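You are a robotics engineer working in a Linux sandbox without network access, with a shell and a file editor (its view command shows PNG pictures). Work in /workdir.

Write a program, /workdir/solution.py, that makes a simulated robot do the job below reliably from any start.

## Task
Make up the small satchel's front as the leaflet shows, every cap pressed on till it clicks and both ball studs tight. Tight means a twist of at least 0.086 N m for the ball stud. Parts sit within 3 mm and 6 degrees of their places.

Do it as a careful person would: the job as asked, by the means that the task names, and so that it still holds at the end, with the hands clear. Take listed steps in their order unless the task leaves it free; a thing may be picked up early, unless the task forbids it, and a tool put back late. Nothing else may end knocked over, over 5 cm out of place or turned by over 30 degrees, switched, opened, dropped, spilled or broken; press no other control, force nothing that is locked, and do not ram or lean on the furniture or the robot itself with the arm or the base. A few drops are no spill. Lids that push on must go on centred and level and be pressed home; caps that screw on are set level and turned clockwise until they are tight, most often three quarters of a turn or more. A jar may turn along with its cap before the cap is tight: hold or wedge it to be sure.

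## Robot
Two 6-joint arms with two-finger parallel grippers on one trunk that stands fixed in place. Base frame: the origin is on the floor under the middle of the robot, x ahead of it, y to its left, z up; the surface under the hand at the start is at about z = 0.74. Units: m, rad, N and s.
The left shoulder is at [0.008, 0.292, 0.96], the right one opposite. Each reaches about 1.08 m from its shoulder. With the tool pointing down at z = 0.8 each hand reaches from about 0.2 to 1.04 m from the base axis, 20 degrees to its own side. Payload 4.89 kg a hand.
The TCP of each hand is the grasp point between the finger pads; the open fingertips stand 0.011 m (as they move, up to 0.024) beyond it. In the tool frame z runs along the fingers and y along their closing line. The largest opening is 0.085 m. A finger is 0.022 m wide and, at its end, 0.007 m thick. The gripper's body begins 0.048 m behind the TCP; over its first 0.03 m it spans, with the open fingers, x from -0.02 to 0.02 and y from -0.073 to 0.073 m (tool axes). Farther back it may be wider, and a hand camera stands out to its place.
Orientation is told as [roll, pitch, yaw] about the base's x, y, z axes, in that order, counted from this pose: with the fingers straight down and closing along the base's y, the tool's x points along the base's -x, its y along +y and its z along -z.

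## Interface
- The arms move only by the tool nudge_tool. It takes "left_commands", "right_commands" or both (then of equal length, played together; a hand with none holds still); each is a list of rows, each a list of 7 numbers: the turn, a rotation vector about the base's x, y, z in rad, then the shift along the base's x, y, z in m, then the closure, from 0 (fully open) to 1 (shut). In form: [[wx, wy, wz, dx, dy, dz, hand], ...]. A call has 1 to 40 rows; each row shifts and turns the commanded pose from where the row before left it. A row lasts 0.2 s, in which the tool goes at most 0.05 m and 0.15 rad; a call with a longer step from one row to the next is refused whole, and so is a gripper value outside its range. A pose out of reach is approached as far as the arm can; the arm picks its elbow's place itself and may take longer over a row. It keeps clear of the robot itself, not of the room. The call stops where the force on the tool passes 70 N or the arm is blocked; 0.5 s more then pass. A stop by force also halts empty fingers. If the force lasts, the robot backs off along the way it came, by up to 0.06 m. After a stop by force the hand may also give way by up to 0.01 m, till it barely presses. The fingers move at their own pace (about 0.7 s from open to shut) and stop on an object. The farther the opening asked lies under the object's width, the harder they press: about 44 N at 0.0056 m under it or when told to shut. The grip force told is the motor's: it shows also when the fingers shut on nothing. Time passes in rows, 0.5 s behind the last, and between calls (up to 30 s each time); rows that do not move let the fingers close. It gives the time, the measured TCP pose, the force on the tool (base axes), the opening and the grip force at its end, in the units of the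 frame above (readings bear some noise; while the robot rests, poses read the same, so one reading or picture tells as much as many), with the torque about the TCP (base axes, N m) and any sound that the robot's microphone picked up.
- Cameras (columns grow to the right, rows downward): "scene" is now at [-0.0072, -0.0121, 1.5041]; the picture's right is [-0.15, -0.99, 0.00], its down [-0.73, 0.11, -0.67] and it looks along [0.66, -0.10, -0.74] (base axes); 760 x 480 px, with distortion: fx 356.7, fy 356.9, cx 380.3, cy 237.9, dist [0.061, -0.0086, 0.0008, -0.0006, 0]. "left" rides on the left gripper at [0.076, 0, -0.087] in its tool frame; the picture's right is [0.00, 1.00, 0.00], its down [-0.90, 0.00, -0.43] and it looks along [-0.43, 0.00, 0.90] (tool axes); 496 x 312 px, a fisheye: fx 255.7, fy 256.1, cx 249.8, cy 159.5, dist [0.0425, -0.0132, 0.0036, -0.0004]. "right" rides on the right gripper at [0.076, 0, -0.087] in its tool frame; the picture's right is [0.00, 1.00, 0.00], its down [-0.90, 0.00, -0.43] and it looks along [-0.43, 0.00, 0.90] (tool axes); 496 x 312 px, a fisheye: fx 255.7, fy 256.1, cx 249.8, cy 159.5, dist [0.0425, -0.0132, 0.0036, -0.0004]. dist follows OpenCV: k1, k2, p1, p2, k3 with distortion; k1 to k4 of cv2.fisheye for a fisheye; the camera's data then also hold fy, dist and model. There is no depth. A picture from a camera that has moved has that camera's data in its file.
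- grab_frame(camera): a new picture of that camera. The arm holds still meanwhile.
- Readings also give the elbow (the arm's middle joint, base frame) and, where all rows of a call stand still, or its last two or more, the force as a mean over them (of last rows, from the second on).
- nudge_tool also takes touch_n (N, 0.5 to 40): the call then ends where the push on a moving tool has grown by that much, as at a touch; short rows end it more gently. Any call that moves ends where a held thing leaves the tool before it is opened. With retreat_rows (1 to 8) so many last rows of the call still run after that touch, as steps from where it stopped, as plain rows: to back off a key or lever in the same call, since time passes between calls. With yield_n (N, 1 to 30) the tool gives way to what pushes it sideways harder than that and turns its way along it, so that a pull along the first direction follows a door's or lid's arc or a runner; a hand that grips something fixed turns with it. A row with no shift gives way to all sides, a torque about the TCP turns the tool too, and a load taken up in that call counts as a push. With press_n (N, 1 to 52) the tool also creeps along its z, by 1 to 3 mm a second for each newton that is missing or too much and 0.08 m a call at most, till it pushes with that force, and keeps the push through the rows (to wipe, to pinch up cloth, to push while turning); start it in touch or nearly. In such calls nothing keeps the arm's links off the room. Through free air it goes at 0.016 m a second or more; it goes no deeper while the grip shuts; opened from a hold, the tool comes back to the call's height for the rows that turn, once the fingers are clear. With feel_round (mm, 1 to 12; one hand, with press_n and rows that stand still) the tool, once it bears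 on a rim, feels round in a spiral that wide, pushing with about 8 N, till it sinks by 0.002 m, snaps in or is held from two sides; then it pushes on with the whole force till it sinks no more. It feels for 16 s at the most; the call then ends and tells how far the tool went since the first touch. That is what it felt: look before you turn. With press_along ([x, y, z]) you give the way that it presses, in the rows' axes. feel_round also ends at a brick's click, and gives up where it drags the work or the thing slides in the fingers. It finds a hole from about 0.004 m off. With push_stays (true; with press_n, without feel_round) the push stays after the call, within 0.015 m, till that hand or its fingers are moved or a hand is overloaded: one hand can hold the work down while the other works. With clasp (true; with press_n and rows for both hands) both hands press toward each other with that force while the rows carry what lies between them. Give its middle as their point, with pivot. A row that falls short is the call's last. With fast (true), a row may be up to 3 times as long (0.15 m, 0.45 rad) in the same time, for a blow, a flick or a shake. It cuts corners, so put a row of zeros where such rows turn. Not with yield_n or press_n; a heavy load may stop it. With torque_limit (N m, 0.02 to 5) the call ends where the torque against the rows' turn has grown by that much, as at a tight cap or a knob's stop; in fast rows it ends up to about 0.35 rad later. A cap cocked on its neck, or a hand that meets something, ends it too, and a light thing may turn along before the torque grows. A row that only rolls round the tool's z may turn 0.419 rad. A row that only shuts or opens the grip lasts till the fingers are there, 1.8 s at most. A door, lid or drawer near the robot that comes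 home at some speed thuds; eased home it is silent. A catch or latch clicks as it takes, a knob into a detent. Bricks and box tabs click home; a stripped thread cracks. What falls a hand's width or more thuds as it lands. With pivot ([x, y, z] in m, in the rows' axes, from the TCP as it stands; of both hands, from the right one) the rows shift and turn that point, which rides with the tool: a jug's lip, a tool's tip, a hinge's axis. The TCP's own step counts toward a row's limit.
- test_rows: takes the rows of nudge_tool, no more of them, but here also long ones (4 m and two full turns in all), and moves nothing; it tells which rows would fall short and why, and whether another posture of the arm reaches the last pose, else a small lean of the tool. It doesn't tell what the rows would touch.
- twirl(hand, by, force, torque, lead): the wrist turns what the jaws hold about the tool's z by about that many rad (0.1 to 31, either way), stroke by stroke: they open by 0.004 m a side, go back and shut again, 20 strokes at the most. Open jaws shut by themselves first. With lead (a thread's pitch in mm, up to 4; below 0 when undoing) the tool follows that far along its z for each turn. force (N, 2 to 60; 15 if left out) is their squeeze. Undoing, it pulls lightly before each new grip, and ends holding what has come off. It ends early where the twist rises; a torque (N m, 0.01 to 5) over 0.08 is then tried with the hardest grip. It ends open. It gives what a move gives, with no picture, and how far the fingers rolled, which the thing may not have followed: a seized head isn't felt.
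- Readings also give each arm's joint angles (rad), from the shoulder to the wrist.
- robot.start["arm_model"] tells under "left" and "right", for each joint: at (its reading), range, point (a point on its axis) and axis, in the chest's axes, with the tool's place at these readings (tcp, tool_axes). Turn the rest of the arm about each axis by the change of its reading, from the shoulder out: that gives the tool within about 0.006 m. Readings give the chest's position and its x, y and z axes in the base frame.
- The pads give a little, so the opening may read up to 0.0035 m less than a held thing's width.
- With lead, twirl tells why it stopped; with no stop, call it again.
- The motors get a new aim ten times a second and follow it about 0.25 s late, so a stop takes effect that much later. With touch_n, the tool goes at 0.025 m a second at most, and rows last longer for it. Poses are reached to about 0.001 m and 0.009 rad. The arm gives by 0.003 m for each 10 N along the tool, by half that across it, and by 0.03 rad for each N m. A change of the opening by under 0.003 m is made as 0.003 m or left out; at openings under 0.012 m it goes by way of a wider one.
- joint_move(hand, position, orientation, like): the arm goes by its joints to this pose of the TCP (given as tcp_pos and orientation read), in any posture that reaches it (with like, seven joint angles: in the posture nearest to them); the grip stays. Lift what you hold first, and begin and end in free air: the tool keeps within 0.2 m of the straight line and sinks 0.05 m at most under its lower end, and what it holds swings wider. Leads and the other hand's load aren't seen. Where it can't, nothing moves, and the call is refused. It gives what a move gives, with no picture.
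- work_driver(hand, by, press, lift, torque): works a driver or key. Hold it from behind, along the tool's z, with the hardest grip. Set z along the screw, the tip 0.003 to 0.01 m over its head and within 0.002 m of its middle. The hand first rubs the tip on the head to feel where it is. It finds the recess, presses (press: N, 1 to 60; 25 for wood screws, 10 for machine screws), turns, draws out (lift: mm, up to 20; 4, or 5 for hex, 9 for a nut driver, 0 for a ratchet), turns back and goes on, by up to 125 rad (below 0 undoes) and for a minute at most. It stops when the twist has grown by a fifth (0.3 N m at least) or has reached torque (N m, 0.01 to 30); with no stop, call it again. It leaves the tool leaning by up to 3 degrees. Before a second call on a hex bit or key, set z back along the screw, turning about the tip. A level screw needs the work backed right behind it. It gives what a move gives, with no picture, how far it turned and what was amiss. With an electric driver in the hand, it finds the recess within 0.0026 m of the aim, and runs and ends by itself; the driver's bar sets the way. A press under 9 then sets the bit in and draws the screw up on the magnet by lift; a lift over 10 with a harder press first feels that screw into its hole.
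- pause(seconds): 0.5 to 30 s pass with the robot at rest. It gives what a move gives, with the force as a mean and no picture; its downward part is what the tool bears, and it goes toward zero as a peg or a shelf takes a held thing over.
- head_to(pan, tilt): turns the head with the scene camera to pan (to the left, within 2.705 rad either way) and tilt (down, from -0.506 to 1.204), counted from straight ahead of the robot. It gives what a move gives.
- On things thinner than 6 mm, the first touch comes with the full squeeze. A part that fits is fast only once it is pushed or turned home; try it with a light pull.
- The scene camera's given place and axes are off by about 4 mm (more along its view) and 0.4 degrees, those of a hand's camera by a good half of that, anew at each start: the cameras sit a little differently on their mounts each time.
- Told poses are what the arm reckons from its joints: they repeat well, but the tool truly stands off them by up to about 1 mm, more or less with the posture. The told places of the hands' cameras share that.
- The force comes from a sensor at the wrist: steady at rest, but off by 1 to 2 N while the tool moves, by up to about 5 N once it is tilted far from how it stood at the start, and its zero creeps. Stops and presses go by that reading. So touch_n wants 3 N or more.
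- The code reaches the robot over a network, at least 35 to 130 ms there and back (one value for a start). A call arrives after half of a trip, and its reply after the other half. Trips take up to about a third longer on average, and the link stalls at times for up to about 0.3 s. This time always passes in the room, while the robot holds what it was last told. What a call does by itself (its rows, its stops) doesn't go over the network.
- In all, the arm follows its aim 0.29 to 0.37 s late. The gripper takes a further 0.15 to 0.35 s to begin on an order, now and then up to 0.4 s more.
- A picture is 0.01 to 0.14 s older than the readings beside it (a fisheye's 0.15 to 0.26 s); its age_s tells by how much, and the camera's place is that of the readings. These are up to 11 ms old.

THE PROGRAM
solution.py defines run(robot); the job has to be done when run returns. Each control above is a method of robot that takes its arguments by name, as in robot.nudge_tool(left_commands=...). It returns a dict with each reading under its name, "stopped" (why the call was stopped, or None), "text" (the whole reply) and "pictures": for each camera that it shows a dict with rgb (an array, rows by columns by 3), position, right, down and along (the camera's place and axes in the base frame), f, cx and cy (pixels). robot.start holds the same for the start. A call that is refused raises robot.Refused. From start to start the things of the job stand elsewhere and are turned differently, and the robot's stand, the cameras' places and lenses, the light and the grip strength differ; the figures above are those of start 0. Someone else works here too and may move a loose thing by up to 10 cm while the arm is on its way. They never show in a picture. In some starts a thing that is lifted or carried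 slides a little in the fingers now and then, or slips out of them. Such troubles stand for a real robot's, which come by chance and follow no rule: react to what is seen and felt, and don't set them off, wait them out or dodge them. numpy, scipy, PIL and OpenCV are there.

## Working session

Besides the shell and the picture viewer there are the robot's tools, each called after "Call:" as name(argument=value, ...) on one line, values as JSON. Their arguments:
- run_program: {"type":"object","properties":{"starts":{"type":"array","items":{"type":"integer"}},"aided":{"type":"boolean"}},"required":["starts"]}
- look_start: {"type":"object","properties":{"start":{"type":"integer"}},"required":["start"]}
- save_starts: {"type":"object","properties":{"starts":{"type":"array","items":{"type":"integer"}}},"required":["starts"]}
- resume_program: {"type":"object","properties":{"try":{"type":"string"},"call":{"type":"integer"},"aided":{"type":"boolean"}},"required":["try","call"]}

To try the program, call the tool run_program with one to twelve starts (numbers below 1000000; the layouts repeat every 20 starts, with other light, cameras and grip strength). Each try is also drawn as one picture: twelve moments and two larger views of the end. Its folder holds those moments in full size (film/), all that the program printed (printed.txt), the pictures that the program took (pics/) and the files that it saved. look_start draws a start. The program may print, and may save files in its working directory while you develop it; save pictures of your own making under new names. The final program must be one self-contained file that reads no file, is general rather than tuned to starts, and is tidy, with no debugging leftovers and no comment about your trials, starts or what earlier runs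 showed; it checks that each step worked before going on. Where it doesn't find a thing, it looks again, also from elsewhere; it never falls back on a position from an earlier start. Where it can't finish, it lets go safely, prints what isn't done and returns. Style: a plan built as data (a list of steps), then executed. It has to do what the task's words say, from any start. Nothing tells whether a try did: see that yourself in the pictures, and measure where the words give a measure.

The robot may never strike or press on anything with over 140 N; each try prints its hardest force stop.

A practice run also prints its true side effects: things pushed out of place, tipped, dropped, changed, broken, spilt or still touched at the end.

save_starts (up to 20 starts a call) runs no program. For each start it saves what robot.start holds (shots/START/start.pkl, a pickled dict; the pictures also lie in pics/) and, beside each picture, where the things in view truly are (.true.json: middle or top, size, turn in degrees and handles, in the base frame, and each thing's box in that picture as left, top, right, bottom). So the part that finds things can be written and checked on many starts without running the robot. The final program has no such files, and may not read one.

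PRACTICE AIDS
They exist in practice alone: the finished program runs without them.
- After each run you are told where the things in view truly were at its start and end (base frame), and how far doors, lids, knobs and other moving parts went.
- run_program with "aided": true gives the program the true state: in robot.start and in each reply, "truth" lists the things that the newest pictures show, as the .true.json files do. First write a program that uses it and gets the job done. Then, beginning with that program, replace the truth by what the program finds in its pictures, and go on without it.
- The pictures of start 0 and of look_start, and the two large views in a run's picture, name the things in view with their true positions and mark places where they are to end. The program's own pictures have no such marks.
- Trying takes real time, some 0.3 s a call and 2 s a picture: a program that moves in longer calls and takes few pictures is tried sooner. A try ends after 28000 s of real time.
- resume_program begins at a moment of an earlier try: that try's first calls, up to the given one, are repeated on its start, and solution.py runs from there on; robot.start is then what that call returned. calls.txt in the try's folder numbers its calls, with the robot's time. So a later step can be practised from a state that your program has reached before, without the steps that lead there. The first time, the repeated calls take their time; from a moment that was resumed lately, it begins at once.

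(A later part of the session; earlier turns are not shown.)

```bash
cd /workdir; ls; wc -l dev/p*.py; cat dev/p1_*.py dev/p2_*.py
```

```text
dev
old
pics
runs
shots
solution.py
start0
  102 dev/p1_geometry.py
  263 dev/p2_shapes.py
  176 dev/p3_vision.py
  289 dev/p4_find.py
  144 dev/p5_hand.py
  221 dev/p6_room.py
  271 dev/p7_plan.py
  555 dev/p8_job.py
 2021 total
import re
from collections import Counter
from contextlib import suppress
from copy import copy
from dataclasses import dataclass
from functools import lru_cache
from itertools import cycle

import cv2
import numpy as np
from scipy.spatial.transform import Rotation

MM = 1e-3
UP = np.array([0.0, 0.0, 1.0])


# ---------------------------------------------------------------- poses

def frame(position=(0, 0, 0), turn=(0, 0, 0)):
    """A 4 x 4 pose from a position and a rotation vector."""
    pose = np.eye(4)
    pose[:3, :3] = cv2.Rodrigues(np.array(turn, float))[0]
    pose[:3, 3] = position
    return pose


def level(position, yaw=0.0):
    return frame(position, (0, 0, yaw))


def inverse(pose):
    return np.linalg.inv(pose)


def carry(pose, points):
    return np.asarray(points, float) @ pose[:3, :3].T + pose[:3, 3]


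def shifted(pose, by):
    return frame(by) @ pose


def lifted(pose, height):
    return shifted(pose, (0, 0, height))


def varied(pose, change):
    """The pose shifted by change[:3] and turned in place by change[3:], in the outer axes."""
    result = frame(turn=change[3:6]) @ pose
    result[:3, 3] = pose[:3, 3] + change[:3]
    return result


def difference(pose, start):
    """The change that takes start to pose; the counterpart of varied."""
    turn = Rotation.from_matrix(pose[:3, :3] @ start[:3, :3].T).as_rotvec()
    return np.r_[pose[:3, 3] - start[:3, 3], turn]


def yaw_of(pose):
    """The turn about the vertical, told by the y axis, so that a lean about that axis doesn't change it."""
    return np.arctan2(-pose[0, 1], pose[1, 1])


def glide(start, end, step, turn):
    """Even steps from one pose to another, with the yaw and the lean changing apart."""
    ends = np.array([np.r_[pose[:3, 3], yaw_of(pose), difference(pose, level((0, 0, 0), yaw_of(pose)))[3:]
                           @ level((0, 0, 0), yaw_of(pose))[:3, :3]] for pose in (start, end)])
    change = ends[1] - ends[0]
    count = max(1, int(np.ceil(max(norm(change[:3]) / step, norm(change[3:]) / turn))))
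    return [level(at[:3], at[3]) @ frame(turn=at[4:]) for at in np.linspace(*ends, count + 1)[1:]]


def tilt_of(pose):
    return np.arccos(np.clip(pose[2, 2], -1, 1))


def leaning(degrees):
    return frame(turn=(0, np.radians(degrees), 0))


def wrap(angle):
    return (angle + np.pi) % (2 * np.pi) - np.pi


def norm(vector):
    return float(np.linalg.norm(vector))


def unit(vectors):
    return vectors / (np.linalg.norm(vectors, axis=-1, keepdims=True) + 1e-12)


def covers(outline, point):
    """Whether a level outline has the point over or under it."""
    return cv2.pointPolygonTest(outline[:, :2].astype(np.float32), tuple(point[:2].tolist()), False) >= 0


def lattice(low, high, spacing):
    """Evenly spaced points that fill a box, its faces included."""
    axes = [np.linspace(a, b, 1 + int(np.ceil((b - a) / spacing))) for a, b in zip(low, high)]
    return np.stack(np.meshgrid(*axes, indexing='ij'), -1).reshape(-1, len(axes))


# ---------------------------------------------------------------- shapes (drawn in mm)

STEP, LIGHT_LINE, DARK_LINE = 0, 1, -1
HOLE_RADIUS = 2.5

# Heights of the surfaces that things rest on.
TABLE, BOARD, PEDESTAL, RISER, FACE = 0.740, 0.748, 0.755, 0.757, 0.782
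TABLE_FRONT = 0.33  # nothing lies nearer to the robot

# A colour is a range of log(red / green) and a range of log(blue / green), after white balance.
GREY = (-0.08, 0.08), (-0.11, 0.10)
WOOD = (0.09, 0.27), (-0.38, -0.12)
TAN = (0.08, 0.32), (-0.47, -0.18)
SUEDE = (0.11, 0.25), (-0.33, -0.15)
CREAM = (-0.03, 0.18), (-0.35, -0.10)
BROWN = (0.27, 0.62), (-0.48, -0.16)
DARK_BROWN = (0.17, 0.50), (-0.22, 0.02)
GREEN = (-0.75, -0.18), (-0.16, 0.14)
RED = (0.55, 1.40), (-0.25, 0.25)
GOLD = (0.03, 0.50), (-2.00, -0.42)
BLUE = (-1.00, -0.12), (0.18, 1.10)
PINK = (0.22, 0.80), (0.03, 0.40)


def arc(x, y, radius, start, end):
    angles = np.radians(np.linspace(start, end, 2 + int(abs(end - start) / 12)))
    return np.c_[x + radius * np.cos(angles), y + radius * np.sin(angles)]


def mirrored(right_half):
    """A closed anticlockwise outline from its right half, given from the bottom up."""
    half = np.vstack(right_half).astype(float)
    return np.vstack([half, half[::-1] * (-1, 1), half[:1]])


def rounded(half_width, bottom, top, bottom_radius, top_radius):
    return mirrored([arc(half_width - bottom_radius, bottom + bottom_radius, bottom_radius, -90, 0),
                     arc(half_width - top_radius, top - top_radius, top_radius, 0, 90)])


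def raised(line, height):
    """Points in m from a flat line and its height, both in mm."""
    return np.c_[line, np.full(len(line), height)] * MM


def along(line, spacing):
    """Evenly spaced points on a line of points, and the line's direction at each."""
    run = np.r_[0, np.cumsum(np.linalg.norm(np.diff(line, axis=0), axis=1))]
    count = max(2, int(round(run[-1] / spacing)))
    places = (np.arange(count) + 0.5) * run[-1] / count

    def at(offset):
        return np.stack([np.interp(places + offset, run, column) for column in line.T], -1)

    return at(0), unit(at(0.3 * spacing) - at(-0.3 * spacing))


def contour_of(lines):
    """Points, directions and kinds from (line in m, spacing in mm, kind of edge) entries."""
    pieces = []
    for line, spacing, kind in lines:
        points, directions = along(line, spacing * MM)
        pieces.append((points, directions, np.full(len(points), kind)))
    return [np.concatenate(column) for column in zip(*pieces)]


class Shape:
    """blocks are sets of points whose hulls hold the shape, and stand is the height at which it is laid out.

    tilts are those at which it can lie. To right it, it may be let go at a tilt up to tipping, from as high as fall.
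    """

    socket = None

    def __init__(self, name, colour, blocks, box, stand, tilts, tipping, fall):
        self.name, self.colour, self.blocks, self.points = name, colour, blocks, np.vstack(blocks)
        self.box, self.reach = np.array([box.min(0), box.max(0)]), norm(np.ptp(box, axis=0)) / 2
        self.stand, self.tilts, self.tipping, self.fall = stand, tilts, np.radians(tipping), fall * MM

    def rest(self, tilt=0):
        """Its pose when it lies at this tilt on a floor at height 0."""
        return lifted(leaning(tilt), -carry(leaning(tilt), self.points)[:, 2].min())

    def upper_spots(self, pose):
        """The colour of the side that is up in this pose, and points on it."""
        return self.spots(pose[2, :3])[0]


class Plate(Shape):
    """A flat part with its origin on its face and a plain back; y points to the satchel's handle."""

    def __init__(self, name, colour, outline, holes=(), stitches=None, marks=(), thickness=4.0, trim=None):
        self.height, holes = thickness * MM, np.reshape(holes, (-1, 2))
        spacing = np.clip(np.ptp(outline, axis=0).max() / 80, 0.9, 2.2)
        top, bottom = ([(raised(outline, z), spacing, STEP)]
                       + [(raised(arc(x, y, HOLE_RADIUS, 0, 360), z), 1.0, STEP) for x, y in holes]
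                       for z in (0, -thickness))
        top += [(raised(mark, 0), 1.5, DARK_LINE) for mark in marks]
        if stitches is not None:
            top.append((raised(stitches, 0), 0.6 * spacing, LIGHT_LINE))
        self.from_above = contour_of(top), contour_of(bottom[:1])
        self.from_below = contour_of(bottom), contour_of(top[:1])
        self.inner = raised([spot for spot in lattice(outline.min(0), outline.max(0), 3 * spacing)
                             if cv2.pointPolygonTest(outline.astype(np.float32), tuple(spot), True) > 4.5
                             and np.all(np.linalg.norm(holes - spot, axis=1) > 5)], 0)
        self.trim, blocks = [], [np.vstack([raised(outline, 0), raised(outline, -thickness)])]
        if trim:
            trim_colour, line, height, radius = trim
            self.trim = [(trim_colour, along(raised(line, height), 2 * MM)[0])]
            blocks.append(np.vstack([raised(arc(x, y, radius, 0, 360), height + radius) for x, y in line]))
        super().__init__(name, colour, blocks, blocks[0], RISER, (0, 180), 72, 30)

    def spots(self, eye):
        """(colour, points) pairs for the side that is turned to eye (in the part's frame)."""
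        return [(self.colour, self.inner) if eye[2] > 0 else (SUEDE, self.inner - UP * self.height), *self.trim]

    def contour(self, eye):
        """What a camera at eye (in the part's frame) sees of the edges."""
        near, far = self.from_above if eye[2] > -self.height else self.from_below
        facing = np.sum(np.cross(far[1], UP) * unit(eye - far[0]), axis=1) > 0.3
        facing &= self.height < 10 * MM
        return [np.concatenate([one, other[facing]]) for one, other in zip(near, far)]


class Turned(Shape):
    """A round part with its origin in the middle of its foot, made of convex (radius, height) profiles.

    A bore goes through it; a socket opens in its foot only.
    """

    def __init__(self, name, colour, profiles, tilts, tipping, fall, bore=None, socket=None):
        self.bore, self.socket = bore, socket
        self.radius, self.height = np.vstack(profiles).max(0) * MM
        ring = unit(along(arc(0, 0, 1, 0, 360), 0.1)[0])
        bodies = [np.vstack([raised(radius * ring, height) for radius, height in profile]) for profile in profiles]
        self.inner = np.vstack([0.6 * body[::7] + 0.4 * body.mean(0) for body in bodies])
        if bore:
            self.inner = raised(0.65 * self.radius / MM * ring[::3], self.height / MM)
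        super().__init__(name, colour, bodies, np.vstack(bodies), PEDESTAL, tilts, tipping, fall)

    def spots(self, eye):
        return [(self.colour, self.inner)]

    def contour(self, eye):
        """The silhouette from eye (in the part's frame), and the rims of a flat face."""
        sight = unit(UP * self.height / 2 - eye)
        axes = np.linalg.svd(sight[None])[2][1:]

        def flat(points):
            return ((points - eye) @ axes.T * norm(eye) / ((points - eye) @ sight)[:, None] / MM).astype(np.float32)

        rims = [body[cv2.convexHull(flat(body), returnPoints=False)[:, 0]] for body in self.blocks]
        pieces = []
        for rim in rims:
            points, directions, kinds = contour_of([(np.vstack([rim, rim[:1]]), 0.7, STEP)])
            free = np.ones(len(points), bool)
            for hull in (flat(other) for other in rims if other is not rim):
                free &= [cv2.pointPolygonTest(hull, (float(u), float(v)), True) < -0.4 for u, v in flat(points)]
            pieces.append((points[free], directions[free], kinds[free]))
        hole = self.bore or (self.socket if sight[2] > 0.4 else None)
        if hole:
            top = self.height / MM if eye[2] > 0 else 0.0
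            near = np.degrees(np.arctan2(eye[1], eye[0]))
            pieces.append(contour_of([(raised(arc(0, 0, hole, 0, 360), top), 0.6, STEP),
                                      (raised(arc(0, 0, self.radius / MM, near - 55, near + 55), top), 0.7, STEP)]))
        return [np.concatenate(column) for column in zip(*pieces)]


def domed_cap(name, colour, radius, side, height):
    angles = np.radians(np.linspace(0, 80, 7))
    dome = zip(radius * np.cos(angles), side + (height - side) * np.sin(angles) / np.sin(angles[-1]))
    return Turned(name, colour, [[(radius, 0), *dome]], (0, 90, 180), 92, 9, socket=2.2)


LEAFLET = Plate('leaflet', GREY, rounded(210, 0, 297, 0.3, 0.3), thickness=0.0)
LEAFLET_REST = frame((0, 0, 0.004), (np.radians(60), 0, 0))
SATCHEL = Plate('satchel', BROWN, rounded(111.15, -78.1, 78.1, 14, 14), thickness=42.0,
                stitches=rounded(107.4, -74.3, 74.3, 10.6, 10.6),
                trim=(DARK_BROWN, [(-38, 95), (-29, 104), (29, 104), (38, 95)], -21, 5))
FLAP = Plate('flap panel', GREEN, rounded(105.1, -28.1, 28.1, 19, 4.5),
             [(-89, 6), (-54, 6), (-15, 8), (0, -15), (15, 8), (54, 6), (89, 6)],
             rounded(102.15, -25.05, 25.05, 16, 2.5))
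POCKET = Plate('pocket panel', TAN, rounded(102.1, -27.1, 27.1, 13, 3.5), [(-89, -4), (-54, -4), (54, -4), (89, -4)])
BADGE = Plate('cat badge', CREAM, mirrored([arc(11, -8.5, 16.1, -90, 0), (27.1, 11.5), (24, 24.7), (9, 11.6)]),
              [(-15, 5.5), (0, -17.5), (15, 5.5)],
              marks=[[(side * 11.5, low), (side * 22.5, high)]
                     for side in (-1, 1) for low, high in ((-13, -7.7), (-16.3, -13.5))])
STRAP = Plate('closing strap', DARK_BROWN, mirrored([(0, -61.9), (9.5, -52.8), arc(5.5, 57.7, 4, 0, 90)]),
              [(0, -42), (0, 50)], mirrored([(0, -57.8), (6.55, -51.4), (6.55, 58.7)]))
TAB = Plate('ring tab', RED, rounded(10, -14, 21, 10, 0.3), [(0, 0)],
            trim=(GOLD, [(-12, 19), *arc(0, 22.5, 12, 180, 0), (12, 19)], -2, 1.5))
RIVET_CAP = domed_cap('rivet cap', GOLD, 6.9, 4.2, 6.8)
EYE_CAP = domed_cap('eye cap', BLUE, 6.05, 4.3, 7.2)
NOSE_CAP = domed_cap('nose cap', PINK, 6.05, 4.3, 7.2)
CONCHO = Turned('silver concho', GREY, [[(11.1, 0), (11.1, 4)]], (0,), 45, 30, bore=2.6)
STUD = Turned('ball stud', GOLD, [[(7.9, 0), (7.9, 7.2), (5, 9.5)], arc(0, 18.2, 8.25, -70, 80)], (0, 90), 5, 3)
SATCHEL.inner = SATCHEL.inner[abs(SATCHEL.inner[:, 1]) < 10 * MM]  # the band that the panels leave bare

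# The bars that the flat parts are laid out on: opposite corners in the part's frame.
RISERS = {
    FLAP: [((x - 5, -18), (x + 5, 18)) for x in (-30, 30)],
    POCKET: [((x - 5, -18), (x + 5, 18)) for x in (-30, 30)],
    BADGE: [((x - 3, -21), (x + 3, 1)) for x in (-11, 11)],
    STRAP: [((-5, y - 6), (5, y + 6)) for y in (-26, 33)],
    TAB: [((-5, -8.5), (5, 21.5))],
}

# Boxes that lie within the satchel's body and its handle's bar.
SATCHEL_BOXES = np.array([[(-107, -74, -42), (107, 74, -1.5)], [(-29, 100, -25), (29, 108, -17)]]) * MM

# The satchel's posts: x, y and height.
POSTS = [(0, 27, 13)] + [(side * x, y, height) for side in (-1, 1) for x, y, height in (
    (15, 50, 13), (54.1, 48.1, 13), (89.2, 48.1, 13), (89.2, -44.1, 9), (54.1, -44.1, 17.5))]


# ---------------------------------------------------------------- the hand's shape
# Its frame has the origin at the TCP, z up along the fingers and y along their closing line.

FULL_GAP = 0.085
WRIST, WRIST_RADIUS = 0.242, 0.065  # how far behind the TCP the wrist's joints meet, and their size
FINGER_REACH = ([0.0, 12.3, 21.3, 29.3, 42.4, 55.3, 68.4, 85.1], [24.0, 24.1, 24.0, 23.6, 22.2, 20.0, 16.6, 10.8])
CAMERA_MOUNT = frame((-0.0757, 0, 0.087)) @ leaning(-25.51) @ np.array(
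    [[0, 1, 0, 0], [1, 0, 0, 0], [0, 0, -1, 0], [0, 0, 0, 1.0]])


def finger_reach(gap):
    """How far the fingertips stand beyond the TCP at this opening."""
    return float(np.interp(gap / MM, *FINGER_REACH)) * MM


class Pads:
    """The outlines of the wide open finger pads."""

    edges = contour_of([(np.array(line) * MM, 0.6, STEP) for side in (-1, 1) for line in (
        [(-9.3, side * 43.4, -10), (-9.3, side * 48.4, -10)],
        [(-6.5, side * 42.4, -10), (8, side * 42.4, -10)],
        [(10.1, side * 42.4, -8), (10.1, side * 42.4, 15)])])

    def contour(self, eye):
        return self.edges


def hand_boxes(gap):
    """Boxes in the hand's frame that hold the fingers and the gripper's body."""
    inner, tip = gap / 2 - 0.7 * MM, -finger_reach(gap)
    boxes = [[(-0.022, -0.075, 0.046), (0.022, 0.075, 0.12)]]
    for side in (-1, 1):
        for half, thickness, low, high in ((0.011, 0.009, tip, tip + 0.040), (0.010, 0.017, tip + 0.004, tip + 0.040),
                                           (0.019, 0.040, tip + 0.034, 0.050)):
            near, far = sorted((side * inner, side * (inner + thickness)))
            boxes.append([(-half, near, low), (half, far, high)])
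    return np.array(boxes)


@lru_cache(maxsize=None)
def hand_points(gap):
    """Points that fill the fingers, the gripper, its camera and the wrist's tube."""
    fingers = [lattice(low, high, 0.004 if high[0] < 0.015 else 0.012) for low, high in hand_boxes(gap)]
    camera = carry(CAMERA_MOUNT, lattice((-0.018, -0.018, -0.030), (0.018, 0.018, 0.005), 0.012))
    tube = [raised(arc(0, 0, radius, 0, 360), height) for radius, height in ((40, 72), (42, 110), (48, 150), (50, 200))]
    return np.vstack([*fingers, camera, *tube])
```

```bash
cd /workdir; cat dev/p3_*.py
```

```text
# ---------------------------------------------------------------- pictures

def tint_of(rgb):
    logs = np.log(rgb + 0.03)
    return logs[..., ::2] - logs[..., 1:2]


def likeness(tints, colour):
    """From 0 to 1, how well each (least tint, greatest tint) meets a colour's ranges."""
    low, high = np.array(colour, np.float32).T
    return np.prod(np.clip(0.5 + np.minimum(tints[..., 2:] - low, high - tints[..., :2]) / 0.06, 0, 1), axis=-1)


class Picture:
    """A picture with its lens; pose is the camera's, and screens are (pose, box) pairs that hide things."""

    def __init__(self, data, gains=(1, 1, 1)):
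        raw = cv2.GaussianBlur(data['rgb'].astype(np.float32) / 255, (0, 0), 0.6)
        gains = np.float32(gains)
        self.rgb = raw * gains
        self.lab = cv2.cvtColor(self.rgb / gains.max(), cv2.COLOR_RGB2Lab) * gains[1]
        # An overexposed channel is brighter than it reads, the more so under a cast of its colour.
        burnt = np.clip((raw / np.maximum(raw.max((0, 1)), 0.85) - 0.93) / 0.05, 0, 1)
        burnt *= np.maximum(0.15, 0.05 + np.log(gains[1] / gains))
        self.tint = np.dstack([tint_of(self.rgb) - burnt[..., 1:2], tint_of(self.rgb) + burnt[..., ::2]])
        self.focal, self.centre = np.array([data['f'], data['fy']]), np.array([data['cx'], data['cy']])
        self.bend, self.fisheye = np.array(data['dist'], float), data['model'] == 'fisheye'
        self.pose = frame(data['position'])
        axes = np.array([data['right'], data['down'], data['along']]).T
        self.pose[:3, :3] = Rotation.from_matrix(axes).as_matrix()
        self.screens = []

    def pixels(self, points):
        """Where points in the camera's frame fall in the picture."""
        x, y, z = np.moveaxis(points, -1, 0)
        k = self.bend
        if self.fisheye:
            radius = np.hypot(x, y) + 1e-12
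            angle = np.arctan2(radius, z)
            scale = angle * np.polyval([*k[::-1], 1], np.minimum(angle, 1.4) ** 2) / radius
            u, v = x * scale, y * scale
        else:
            x, y = x / np.maximum(z, 1e-3), y / np.maximum(z, 1e-3)
            square = x * x + y * y
            scale = np.polyval([k[4], k[1], k[0], 1], np.minimum(square, 3))
            u = x * scale + 2 * k[2] * x * y + k[3] * (square + 2 * x * x)
            v = y * scale + 2 * k[3] * x * y + k[2] * (square + 2 * y * y)
        return np.stack([u, v], -1) * self.focal + self.centre

    def told_in(self, pose):
        """The same picture with its camera and screens told in the frame of this pose."""
        other, back = copy(self), inverse(pose)
        other.pose, other.screens = back @ self.pose, [(back @ at, box) for at, box in self.screens]
        return other

    def project(self, points):
        return self.pixels(carry(inverse(self.pose), points))

    def shows(self, points, margin=3):
        """Which points in the base frame lie in the picture and behind no screen."""
        pixels = self.project(points)
        seen = np.all((pixels > margin) & (pixels < np.array(self.rgb.shape[1::-1]) - 1 - margin), axis=-1)
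        for pose, (low, high) in self.screens:
            back = inverse(pose)
            eye = carry(back, self.pose[:3, 3])
            way = carry(back, points) - eye + 1e-12
            first, second = (low - eye) / way, (high - eye) / way
            enter, leave = np.minimum(first, second).max(-1), np.maximum(first, second).min(-1)
            seen &= (enter > leave) | (enter > 1) | (leave < 0)
        return seen


def sample(image, pixels):
    pixels = pixels.astype(np.float32)
    return cv2.remap(image, pixels[..., 0], pixels[..., 1], cv2.INTER_CUBIC, borderMode=cv2.BORDER_REPLICATE)


def white_balance(snapshots):
    """The gains that make the commonest tint on the table, which is its own, grey, and that brighten a dim picture."""
    table = lattice((0.36, -0.55, TABLE), (1.0, 0.4, TABLE), 0.006)
    rgb = np.vstack([sample(picture.rgb, picture.project(table)[None])[0, picture.shows(table)]
                     for picture in map(Picture, snapshots)])
    tints = tint_of(rgb[(rgb.max(1) > 0.15) & (rgb.max(1) < 0.95)])
    some = tints[::1 + len(tints) // 300]
    grey = some[np.argmax(np.sum(np.linalg.norm(some[:, None] - some, axis=-1) < 0.04, axis=1))]
    for _ in range(3):
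        grey = np.median(tints[np.linalg.norm(tints - grey, axis=1) < 0.06], axis=0)
    return np.exp(-1.06 * np.array([grey[0], 0, grey[1]])) * np.clip(0.5 / np.median(rgb[:, 1]), 1, 2)


# ---------------------------------------------------------------- fitting a shape's edges

# How many pixels off an edge is sought, round by round.
NEAR = (5, 3.5, 2.5, 1.5, 1.5)
FAR = (9, 7, *NEAR)


def edge_offsets(picture, pixels, normals, kinds, reach):
    """For each pixel, the offset along its normal to the best edge of its kind, and that edge's worth."""
    steps = np.arange(-int(2 * reach) - 5, int(2 * reach) + 6) / 2
    across = pixels[:, None] + normals[:, None] * steps[:, None]
    sideways = normals[:, None, ::-1] * (0.7, -0.7)
    profile = sum(sample(picture.lab, across + k * sideways) for k in (-1, 0, 1)) / 3
    step = np.linalg.norm(profile[:, 6:-2] - profile[:, 2:-6], axis=-1)
    light = profile[..., 0] * kinds[:, None]
    before, after = light[:, 4:-4] - light[:, :-8], light[:, 4:-4] - light[:, 8:]
    is_step = (kinds == STEP)[:, None]
    response = np.where(is_step, step, (before + after) / 2)
    strength = np.maximum(np.where(is_step, step / 2, np.minimum(before, after)), 0)[:, 1:-1]
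    left, middle, right = response[:, :-2], response[:, 1:-1], response[:, 2:]
    places = steps[5:-5] + 0.25 * np.clip((right - left) / (2 * middle - left - right + 1e-6), -1, 1)
    worth = np.where((middle >= left) & (middle > right), strength ** 2 / (strength ** 2 + 9), 0)
    best = np.argmax(worth * np.exp(-0.5 * (places / reach) ** 2), axis=1)
    rows = np.arange(len(best))
    return places[rows, best], worth[rows, best]


def match_edges(picture, shape, in_camera, reach):
    """The shape's visible edge points, with the edge that each one finds in the picture."""
    points, directions, kinds = shape.contour(inverse(in_camera)[:3, 3])
    if not isinstance(shape, Pads):
        seen = picture.shows(carry(picture.pose @ in_camera, points))
        points, directions, kinds = points[seen], directions[seen], kinds[seen]
    if len(points) == 0:
        return points, np.zeros((0, 2)), np.zeros((0, 2)), np.zeros(0), np.zeros(0)
    pixels = picture.pixels(carry(in_camera, points))
    normals = unit(picture.pixels(carry(in_camera, points + 1e-4 * directions)) - pixels)[:, ::-1] * (1, -1)
    offsets, worth = edge_offsets(picture, pixels, normals, kinds, reach)
    return points, normals, pixels + normals * offsets[:, None], offsets, worth


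def align(sights, spread, reaches):
    """Finds the changes that lay each (picture, shape, changes -> pose in camera) on its edges.

    spread is how large each change is likely to be. Gives the changes,
    and the share of each sight's edges that the picture bears out.
    """
    spread = np.maximum(spread, 1e-7)
    changes, steps = np.zeros(len(spread)), np.eye(len(spread)) * 1e-5
    for reach in reaches:
        matches = [match_edges(picture, shape, place(changes), reach) for picture, shape, place in sights]
        worth = np.concatenate([match[4] for match in matches])

        def misses(at):
            return np.concatenate([np.sum((picture.pixels(carry(place(at), points)) - found) * normals, axis=1)
                                   for (picture, _, place), (points, normals, found, _, _) in zip(sights, matches)])

        miss = misses(changes)
        slopes = np.stack([misses(changes + step) - miss for step in steps], -1) / 1e-5
        move = np.zeros(len(spread))
        for _ in range(4):
            weights = 2 * worth / (1 + ((miss + slopes @ move) / (0.3 * reach)) ** 2) ** 2
            stiffness = slopes.T @ (slopes * weights[:, None]) + np.diag(spread ** -2)
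            move = -np.linalg.solve(stiffness, slopes.T @ (weights * miss) + changes / spread ** 2)
        changes = changes + move
    shares = []
    for picture, shape, place in sights:
        offsets, worth = match_edges(picture, shape, place(changes), 1.5)[3:]
        shares.append(np.sum(worth * np.exp(-(offsets / 0.8) ** 2)) / max(len(worth), 20))
    return changes, shares


@dataclass
class Fit:
    pose: np.ndarray
    share: float


def fit(shape, pose, pictures, spread, reaches=NEAR):
    """Refines a pose in the base frame; spread is in mm and mrad."""
    sights = [(picture, shape, lambda change, back=inverse(picture.pose): back @ varied(pose, change))
              for picture in pictures]
    change, shares = align(sights, np.array(spread) * MM, reaches)
    return Fit(varied(pose, change), float(np.mean(shares)))
```

```bash
cd /workdir; cat dev/p8_*.py
```

```text
# ---------------------------------------------------------------- the job

LAY, PRESS, SCREW, SQUARE = 'lay', 'press', 'screw', 'square'


@dataclass(frozen=True)
class Step:
    shape: Shape
    place: tuple  # of the part's origin in the satchel's frame, in mm
    action: str

    @property
    def seat(self):
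        return frame(np.array(self.place) * MM)

    def __str__(self):
        return f'{self.action} the {self.shape.name} at {self.place[:2]} mm'


# The leaflet's steps, in its order. A tab hangs on one post, so its turn is checked before capping and at the end.
PLAN = [
    Step(FLAP, (0, 42.1, 4), LAY),
    Step(POCKET, (0, -40.1, 4), LAY),
    *[Step(RIVET_CAP, (x, -44.1, 4), PRESS) for x in (-89.2, 89.2)],
    Step(BADGE, (0, 44.5, 8), LAY),
    Step(NOSE_CAP, (0, 27, 8), PRESS),
    *[Step(EYE_CAP, (x, 50, 8), PRESS) for x in (-15, 15)],
    *[Step(STRAP, (x, -2, 8), LAY) for x in (-54.1, 54.1)],
    *[Step(TAB, (x, 48.1, 8), LAY) for x in (-89.2, 89.2)],
    *[Step(RIVET_CAP, (x, 48.1, 8), PRESS) for x in (-54.1, 54.1)],
    *[Step(shape, (x, 48.1, 8), action) for x in (-89.2, 89.2)
      for shape, action in ((TAB, SQUARE), (RIVET_CAP, PRESS))],
    *[Step(CONCHO, (x, -44.1, 8), LAY) for x in (-54.1, 54.1)],
    *[Step(STUD, (x, -44.1, 12), SCREW) for x in (-54.1, 54.1)],
    *[Step(TAB, (x, 48.1, 8), SQUARE) for x in (-89.2, 89.2)],
]
PART_COUNTS = Counter(step.shape for step in PLAN if step.action != SQUARE)
TIGHTENING_TORQUE, TIGHT_ENOUGH = 0.16, 0.10
TRIES = 24


def is_tight(stopped):
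    """Whether a twirl ended at the torque asked for, or with the fingers slipping at one that is enough."""
    slipping = re.search(r'at about ([0-9.]+) N m', stopped or '')
    return float(slipping[1]) >= TIGHT_ENOUGH if slipping else 'twist' in (stopped or '')


class Job:
    def __init__(self, robot):
        self.robot, self.room = robot, Room()
        self.hands = [Hand(robot, 'left'), Hand(robot, 'right')]  # the one at work comes first
        self.load = None  # the part in the hand at work, with its pose in the hand's frame
        self.plan_in_hand = None  # the move for which that part was taken
        self.lost_at = None  # where the hand was when something went wrong
        self.pans = cycle((0.0, 0.4, -0.4))  # where the head looks next
        self.offsets = cycle(1.4 * MM * level((0, 0, 0), yaw)[:3, 0] for yaw in YAWS[[0, 8, 16, 12, 20, 4]])

    @property
    def hand(self):
        return self.hands[0]

    # ------------------------------------------------------------ getting about

    def travel(self, goal):
        """Takes the hand at work to a pose; an empty hand whose arm is stuck goes to its parking place instead."""
        hand = self.hand
        load = self.load.points[::3] if self.load else np.zeros((0, 3))
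        try:
            corners = way_to(Space(self.room), hand, goal, load)
            hand.move(*corners)
            if corners[-1][2, 3] > goal[2, 3] + MM:
                hand.move(goal)
        except Blocked:
            self.room.failures.append((hand.side, goal))
            if hand.shortfalls >= 3 and not self.load:
                hand.unwind(self.room.parking(hand.outward))
            raise

    def park(self):
        self.travel(self.room.parking(self.hand.outward))

    def use(self, hand):
        if hand is not self.hand:
            self.park()
            self.hands.reverse()

    def go_over(self, poses, gap, without):
        """Brings the handier hand just over the easiest of these poses, at this opening; gives that pose."""
        space = Space(self.room, without)
        hand, pose = min(((hand, pose) for hand in self.hands for pose in poses), key=lambda option:
                         space.rate(option[0], lifted(option[1], 2 * MM), gap) + 3 * (option[0] is not self.hand))
        self.use(hand)
        hand.ask_gap(gap)
        self.travel(lifted(pose, 0.012))
        hand.settle(lifted(pose, 0.012))
        return pose

    # ------------------------------------------------------------ looking

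    def look(self):
        picture = self.hand.look()
        picture.screens += [(self.room.satchel, box) for box in SATCHEL_BOXES]
        return picture

    def views_of(self, point, height, count, hands):
        """Poses for looking at a point, for the one of the hands that sees it best; that hand takes over."""
        space = Space(self.room)
        options = [(*viewpoints(space, hand, point, height, count), hand) for hand in hands]
        poses, _, hand = min(options, key=lambda option: option[1] + 0.5 * (option[2] is not self.hand)
                             + 2 * norm(point - option[2].base))
        if poses:
            self.use(hand)
        return poses[::-1] if yaw_of(self.hand.pose) > 0 else poses

    def pictures_of(self, point, height, count):
        pictures = []
        for pose in self.views_of(point, height, count, [self.hand] if self.load else self.hands):
            if not self.load:
                self.hand.ask_gap(FULL_GAP)
            with suppress(Blocked):
                self.travel(pose)
                pictures.append(self.check_load() if self.load else self.look())
        return pictures

    def wide_view(self, centre, half_size=0.23):
        return TopView(self.pictures_of(centre, 0.17, 3), centre, half_size)

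    def turn_head(self):
        self.robot.head_to(pan=next(self.pans), tilt=0.85)

    def overview(self):
        """A view from the head that shows the satchel, and the satchel's rough pose."""
        for _ in range(4):
            data = self.robot.grab_frame(camera='scene')['pictures']['scene']
            view = TopView([Picture(data, white_balance([data]))], (0.7, 0), (0.42, 0.72), 3 * MM)
            satchel = find_satchel(view)
            if satchel is not None:
                return view, satchel
            self.turn_head()
        raise GiveUp('the satchel is not to be seen')

    def calibrate(self, hand):
        snapshots = []
        for pose in self.views_of(self.room.satchel[:3, 3], 0.10, 3, [hand]):
            self.travel(pose)
            snapshots.append(hand.snapshot())
        if snapshots:
            hand.gains = white_balance(snapshots)
            pictures = [hand.develop(data) for data in snapshots]
            rough = find_satchel(TopView(pictures, self.room.satchel[:3, 3], 0.24), FAINT)
            if rough is not None:
                satchel = Thing(SATCHEL, hand.calibrate(pictures, rough))
                satchel = level_reading(satchel, [hand.develop(data) for data in snapshots])
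                if satchel.score > SURE:
                    self.room.satchel = on_table(satchel.pose)
                    return
        self.turn_head()
        raise Trouble(f'the {hand.side} camera does not show the satchel')

    def view_board(self, centre, outward, half_size=0.23):
        """A view of the board that is taken to lie about this place, and its corners or None."""
        for _ in range(2):
            view = self.wide_view(centre, half_size)
            board = find_board(view, self.room.satchel, outward) if view.pictures else None
            if board is None or norm(board.mean(0) - centre) < half_size - 0.18:
                break
            centre = board.mean(0)
        return view, board

    def survey(self):
        """Finds the satchel, the fixtures around it and the parts on the boards; sets up both hands' cameras."""
        room = self.room
        room.wall = find_wall(Picture(self.robot.start['pictures']['scene']))
        for hand in self.hands:
            hand.move(lifted(hand.pose, max(0, 0.95 - hand.pose[2, 3])), room.parking(hand.outward))
        overview, satchel = self.overview()
        room.leaflet, room.boards, room.loose = find_leaflet(overview.pictures[0], satchel[:3, 3]), [], []
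        room.overview, room.satchel = overview, satchel
        for hand in list(self.hands):
            self.calibrate(hand)
            board = find_board(overview, room.satchel, hand.outward)
            centre = room.satchel[:3, 3] + (0, 0.29 * hand.outward, BOARD - FACE) if board is None else board.mean(0)
            view, board = self.view_board(centre, hand.outward)
            room.boards += [] if board is None else [board]
            if view.pictures:
                room.leaflet = fit(LEAFLET, room.leaflet, view.pictures, [8, 8, 0, 0, 0, 15], FAR).pose
                room.note(room.laid_out(view))
        room.note_stands()
        room.satchel_home = room.satchel[:3, 3]
        return True

    def check_satchel(self, pictures):
        """Renews the satchel's pose, by little unless the pictures clearly ask for more; tells if they show it."""
        close, wide = (fit(SATCHEL, self.room.satchel, pictures, [2, 2, 0.3, 0, 0, 10], reaches)
                       for reaches in (NEAR[2:], NEAR))
        result = wide if wide.share > close.share + 0.05 else close
        if result.share > 0.3:
            self.room.satchel = on_table(result.pose)
        return result.share > 0.3

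    def refind_satchel(self):
        """Seeks the satchel around its last place, and then from the head."""
        room = self.room
        view = self.wide_view(room.satchel[:3, 3], 0.28)
        rough = find_satchel(view, FAIR) if view.pictures else None
        if rough is None:
            self.park()
            rough = self.overview()[1]
        room.satchel = min((rough, rough @ level((0, 0, 0), np.pi)), key=lambda pose: norm(pose - room.satchel))
        pictures = self.pictures_of(rough[:3, 3], 0.11, 2)
        if pictures:
            room.satchel = fit(SATCHEL, room.satchel, pictures, [8, 8, 0, 0, 0, 40], (14, 11, *FAR)).pose

    def follow_board(self, thing):
        """Looks whether the board that a part lay on has been moved, and the part with it."""
        room, parts = self.room, []
        for board in [board for board in room.boards if covers(board, thing.middle)]:
            view, corners = self.view_board(board.mean(0), np.sign(board[:, 1].mean() - room.satchel[1, 3]), 0.28)
            parts = [] if corners is None else room.shift_board(board, corners)
            for part in parts:
                part.pose = spotted(part, view.pictures).pose
        return thing in parts

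    def inspect(self, thing):
        """Looks closely where a part is taken to lie, and notes what is seen there in its stead."""
        reach, room = thing.shape.reach, self.room
        pictures = self.pictures_of(thing.middle, 0.07 + reach / 2, 3)
        if pictures:
            room.forget(thing)
            found = room.strays(TopView(pictures, thing.middle, 0.065 + reach), SURE, [thing])
            for seen in found:
                seen.inspected = True
            room.note(found)

    def search(self, shape, start):
        """Looks over the table, ever farther from a place, till one more part of this shape is found."""
        room, count = self.room, len(self.room.loose_of(shape))
        places = lattice((0.42, room.wall + 0.14, BOARD), (0.86, 0.45, BOARD), 0.22)
        for place in [np.r_[start[:2], BOARD], *sorted(places, key=lambda place: norm(place - start))]:
            view = self.wide_view(place)
            for thing in room.strays(view, FAINT)[:3] if view.pictures else ():
                self.inspect(thing)
                if len(room.loose_of(shape)) > count:
                    return

    def locate(self, shape):
        """Makes sure that a part of this shape is at hand; one that was just lost is sought first."""
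        room = self.room
        for thing in room.loose_of(shape):
            if shape is STUD and not thing.inspected:
                self.inspect(thing)
        if shape in room.missing and self.lost_at is not None:
            self.search(shape, self.lost_at)
        self.lost_at = None
        if not room.loose_of(shape):
            self.search(shape, room.satchel[:3, 3])
        if not room.loose_of(shape):
            raise GiveUp(f'no {shape.name} is to be found within reach')

    # ------------------------------------------------------------ handling a part

    def grip(self, move):
        """Shuts the fingers on a part where it lies; gives the part, with its pose in the hand's frame."""
        hand, thing, grasp, shape = move.hand, move.thing, move.grasp, move.thing.shape
        self.use(hand)
        hand.ask_gap(grasp.width + grasp.opening)
        over = lifted(thing.pose @ grasp.pose, 0.025)
        self.travel(over)
        seen = spotted(thing, [self.look()])
        if seen.score < FAIR:
            if not self.follow_board(thing):
                self.room.forget(thing)
                self.room.failures.append((hand.side, over))
            raise Trouble(f'the {shape.name} is not where it was')
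        self.room.forget(thing)
        goal = seen.pose @ grasp.pose
        hand.move(lifted(goal, 0.012))
        hand.settle(lifted(goal, 0.012), min(0.8 * MM, grasp.opening / 8))
        reached = any(hand.feel(lifted(goal, -grasp.spare), force) < grasp.spare + 1.5 * MM for force in (4, 6))
        if reached:
            hand.set_gap(max(0, grasp.width - (6 if isinstance(shape, Turned) else 4.5) * MM))
        if not (reached and hand.holds and -3.5 * MM < hand.gap - grasp.width < 2 * MM):
            self.room.failures.append((hand.side, goal))
            raise Trouble(f'the fingers did not get round the {shape.name}')
        return Thing(shape, inverse(hand.pose) @ seen.pose)

    def pick(self, move):
        self.load, self.plan_in_hand = self.grip(move), move
        self.hand.move(lifted(self.hand.pose, 0.014), step=0.007)

    def check_load(self):
        """Looks how the part sits in the fingers; gives the picture, with the part as a screen."""
        hand, load = self.hand, self.load
        picture = self.look()
        spread = np.array([2, 2, 0.4, 10, 10, 20] if isinstance(load.shape, Plate) else [2, 2, 0.3, 0, 0, 0])
        seen = judged(load.shape, hand.pose @ load.pose, [picture], spread)
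        slid = judged(load.shape, hand.pose @ load.pose, [picture], 3 * spread, (14, 11, *FAR))
        seen = slid if slid.score > seen.score + 0.08 else seen
        if not hand.holds or seen.score < FAINT:
            raise Trouble(f'the {load.shape.name} is not in the fingers as it was')
        load.pose = inverse(hand.pose) @ seen.pose
        picture.screens.append((seen.pose, load.shape.box + [[-MM], [MM]]))
        return picture

    def let_go(self, rise=0.03):
        self.load = None
        self.hand.set_gap(self.hand.gap + RELEASE)
        self.hand.move(lifted(self.hand.pose, rise), step=0.015)

    def set_down(self, goal):
        """Lets the part in the hand go on the table, and looks how it comes to lie."""
        hand, part, pose = self.hand, Thing(self.load.shape, goal), goal @ inverse(self.load.pose)
        self.travel(lifted(pose, 0.015))
        hand.feel(lifted(pose, -4 * MM), step=4 * MM)
        self.load, self.lost_at = None, part.middle
        hand.set_gap(FULL_GAP)
        hand.move(hand.pose @ frame(0.04 * UP))
        self.room.loose.append(part)
        self.inspect(part)

    def drag(self, drag):
        hand, thing = drag.hand, drag.thing
        self.use(hand)
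        hand.ask_gap(0)
        self.travel(lifted(drag.pose, 0.02))
        self.room.failures.append((hand.side, drag.pose))
        hand.feel(lifted(drag.pose, -0.008))
        pressed = lifted(hand.pose, (-4.5 if thing.shape is SATCHEL else -2) * MM)
        hand.play(hand.rows([pressed, shifted(pressed, drag.way)], 5 * MM))
        hand.play(hand.rows([lifted(hand.pose, 0.035)]))
        thing.pose, self.lost_at = shifted(thing.pose, drag.way), thing.middle
        self.refind_satchel()
        for part in [thing] if thing in self.room.loose else [part for part in self.room.loose if part.inspected]:
            self.inspect(part)

    def free_hand(self):
        """Puts down or lets go of whatever a mishap has left in the fingers."""
        hand, move = self.hand, self.plan_in_hand
        if self.load and hand.holds:
            space, spot = Space(self.room), self.room.free_spots(None)[0]
            goals = releases(move.thing, move.grasp, spot, yaw_of(self.room.satchel), True)
            self.set_down(min(goals, key=lambda goal: goal[0] + space.rate(
                hand, lifted(goal[1], 2 * MM) @ move.grasp.pose, move.grasp.width))[1])
        elif self.lost_at is not None and hand.closure > 0:
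            self.let_go(max(0.01, 0.84 - hand.pose[2, 3]))

    # ------------------------------------------------------------ fitting a part

    def hover(self, seat, height):
        """Brings the part in the hand over a seat in the satchel's frame; gives the hand's pose that seats it."""
        hand, room = self.hand, self.room
        for _ in range(5):
            start = lifted(room.satchel @ seat, height) @ inverse(self.load.pose)
            if norm(difference(start, hand.pose)[:2]) > 0.01:
                self.travel(start)
            else:
                hand.move(start, step=0.01)
            if not self.check_satchel([self.check_load()]):
                self.refind_satchel()
                continue
            goal = room.satchel @ seat @ inverse(self.load.pose)
            error = difference(lifted(goal, height), hand.pose)
            if norm(error[:2]) < 2.5 * MM and norm(error[3:]) < 0.04:
                return goal
        raise Trouble(f'the {self.load.shape.name} does not come to rest over its seat')

    def put_on(self, step, seat):
        """Lowers the part in the hand over its posts; after a miss they are measured anew, then felt for."""
        height, slack = {LAY: (0.020, 4.5 * MM), PRESS: (0.011, 5 * MM), SCREW: (0.013, 8 * MM)}[step.action]
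        for misses in range(5):
            if misses == 1:
                self.refind_satchel()
            goal = shifted(self.hover(seat, height), next(self.offsets) if misses > 1 else np.zeros(3))
            self.hand.settle(lifted(goal, height), turn=0.005 if isinstance(step.shape, Plate) else 0.012)
            if any(self.hand.feel(lifted(goal, -MM), force) < slack for force in (4, 7)):
                self.load = None  # it is on its posts now, and mustn't be lifted after a mishap
                return
        raise Trouble(f'the {step.shape.name} does not go over its posts')

    def push(self, force):
        self.hand.feel(lifted(self.hand.pose, -0.014), force, 1.2 * MM)

    def fit_part(self, step, move):
        """Takes a part to its seat, and there begins to fasten it while it is still held."""
        hand = move.hand
        self.pick(move)
        hand.heard_snap = False
        self.put_on(step, inverse(self.room.satchel) @ move.goal)
        if step.action == PRESS and abs(move.grasp.lean) < 15:
            self.push(15)
        if step.action == SCREW:
            hand.play([[0, 0, -0.2, 0, 0, 0, hand.closure]] * 8, press_n=5)
        self.let_go()
        self.room.loose.append(Thing(step.shape, self.room.satchel @ step.seat))

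    def press_home(self, part):
        """Presses a cap that sits on its post with the shut fingertips, unless it has clicked already."""
        if any(hand.heard_snap for hand in self.hands):
            return
        top = carry(part.pose, UP * (part.shape.height + finger_reach(0)))
        pose = self.go_over([level(top, yaw) for yaw in YAWS], 0, part)
        self.hand.feel(pose)
        self.push(22)
        self.hand.ask_gap(0.03)
        self.hand.move(lifted(pose, 0.025), step=0.015)
        if not self.hand.heard_snap:
            raise Trouble(f'the {part.shape.name} did not click')

    def screw_tight(self, step, part):
        """Turns a stud that sits on its post till it has twice met the tightening torque."""
        gap, met = 2 * STUD.radius + 8 * MM, 0
        home = level((self.room.satchel @ step.seat)[:3, 3] + UP * (finger_reach(gap) + 1.5 * MM), 0.5)
        pose = lifted(self.go_over([home], gap, part), 5 * MM)
        hand = self.hand
        for _ in range(10):
            hand.move(pose)
            hand.settle(pose)
            stopped = hand.note(self.robot.twirl(hand=hand.side, by=12, force=20, torque=TIGHTENING_TORQUE, lead=0.8))
            hand.ask_gap(gap)
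            met += is_tight(stopped)
            if met == 2 or 'hold nothing' in (stopped or ''):
                break
            pose = lifted(home, max(0, hand.pose[2, 3] - home[2, 3]))
        hand.move(lifted(hand.pose, 0.03), step=0.015)
        if met < 2:
            raise Trouble('the ball stud does not get tight')

    def lies_on_seat(self, step, thing, rise):
        error = difference(thing.pose, self.room.satchel @ step.seat)
        turn = norm(error[3:]) if isinstance(step.shape, Plate) else tilt_of(thing.pose)
        return norm(error[:2]) < 3 * MM and -3 * MM < error[2] < rise and turn < 0.1

    def confirm(self, step):
        """Looks whether the part lies on its seat."""
        picture = self.look()
        self.check_satchel([picture])
        spread = [2, 2, 1, 15, 15, 40] if isinstance(step.shape, Plate) else [2, 2, 1, 0, 0, 0]
        seen = judged(step.shape, self.room.satchel @ step.seat, [picture], spread)
        if seen.score < FAIR or not self.lies_on_seat(step, seen, 2.5 * MM):
            raise Trouble(f'the {step.shape.name} is not seen on its seat')

    # ------------------------------------------------------------ doing a step

    def choose(self, step):
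        """What to do next to bring a part to the step's seat; a part that has been astray goes first."""
        room, hands, things = self.room, self.hands, self.room.loose_of(step.shape)
        for astray in (True, False):
            group = [thing for thing in things if thing.inspected == astray]
            choice = (cheapest(topple(room, hands, thing) for thing in group if thing.on_edge)
                      or cheapest(next_move(room, hands, thing, step.seat) for thing in group)
                      or cheapest(clear_neighbour(room, hands, thing) for thing in group)
                      or cheapest(drag_free(room, hands, thing) for thing in group)
                      or cheapest(drag_satchel(room, hands, thing) for thing in group))
            if choice:
                return choice
        for thing in things:
            room.forget(thing)
            room.doubted.append(thing)
        raise Trouble(f'no {step.shape.name} lies where a hand can take it')

    def seated(self, step):
        """The loose part that already sits on the step's posts, or None."""
        rise = (7 if step.action == SCREW else 2.5) * MM
        return next((thing for thing in self.room.loose_of(step.shape) if self.lies_on_seat(step, thing, rise)), None)

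    def attempt(self, step):
        """Brings a part one move nearer to its place; tells whether that finished the step."""
        self.free_hand()
        self.locate(step.shape)
        if not self.seated(step):
            choice = self.choose(step)
            if isinstance(choice, Drag):
                self.drag(choice)
                return False
            if not choice.final:
                self.pick(choice)
                self.set_down(choice.goal)
                return False
            self.fit_part(step, choice)
        part = self.seated(step)
        try:
            if step.action == PRESS:
                self.press_home(part)
            if step.action == SCREW:
                self.screw_tight(step, part)
            if not part.inspected:
                self.confirm(step)
        finally:
            self.room.forget(part)
        self.room.fitted.append((step.shape, step.seat))
        return True

    def square(self, step):
        """Tells whether a fitted part lies straight; if not, turns it about its post."""
        room = self.room
        self.free_hand()
        self.lost_at = None
        pictures = self.pictures_of((room.satchel @ step.seat)[:3, 3], 0.09, 2)
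        if not (pictures and self.check_satchel(pictures)):
            self.refind_satchel()
            return False
        for picture in pictures:
            picture.screens += [(cap.pose, cap.shape.box) for cap in room.on_satchel() if cap.shape is RIVET_CAP]
        seat = room.satchel @ step.seat
        seen = best(judged(step.shape, seat @ level((0, 0, 0), yaw), pictures, [1, 1, 0.5, 0, 0, 150]) for yaw in YAWS)
        if seen.score < FAIR:
            raise Trouble(f'the {step.shape.name} is not seen on its post')
        if norm(difference(seen.pose, seat)[3:]) < np.radians(3.5):
            return True
        without = copy(room)
        without.fitted = [(shape, at) for shape, at in room.fitted
                          if shape is not step.shape or norm(at - step.seat) > MM]
        move = next_move(without, self.hands, seen, step.seat)
        if not (move and move.final):
            raise Trouble(f'no hand can turn the {step.shape.name}')
        held = self.grip(move)
        self.hand.play(self.hand.rows([move.goal @ inverse(held.pose)]), torque_limit=0.6)
        self.let_go()
        return False

    def persist(self, what, attempt):
        """Repeats an attempt till it tells that it is done."""
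        for _ in range(TRIES):
            try:
                if attempt():
                    return
            except (Trouble, self.robot.Refused) as trouble:
                print(f'{trouble}; trying again')
                self.lost_at = self.hand.pose[:3, 3]
        raise GiveUp(f'could not {what}')

    def do(self, step):
        for hand in self.hands:
            hand.heard_snap = False
        self.persist(step, lambda: self.square(step) if step.action == SQUARE else self.attempt(step))

    def clear_hands(self):
        if self.room.satchel is not None:
            for action in (self.free_hand, self.park):
                with suppress(Trouble, GiveUp, self.robot.Refused):
                    action()


def run(robot):
    job, steps = Job(robot), list(PLAN)
    try:
        job.persist('survey the table', job.survey)
        while steps:
            job.do(steps[0])
            steps.pop(0)
    except GiveUp as reason:
        print(f'Stopped: {reason}. Not done: ' + '; '.join(map(str, steps)))
    job.clear_hands()
```

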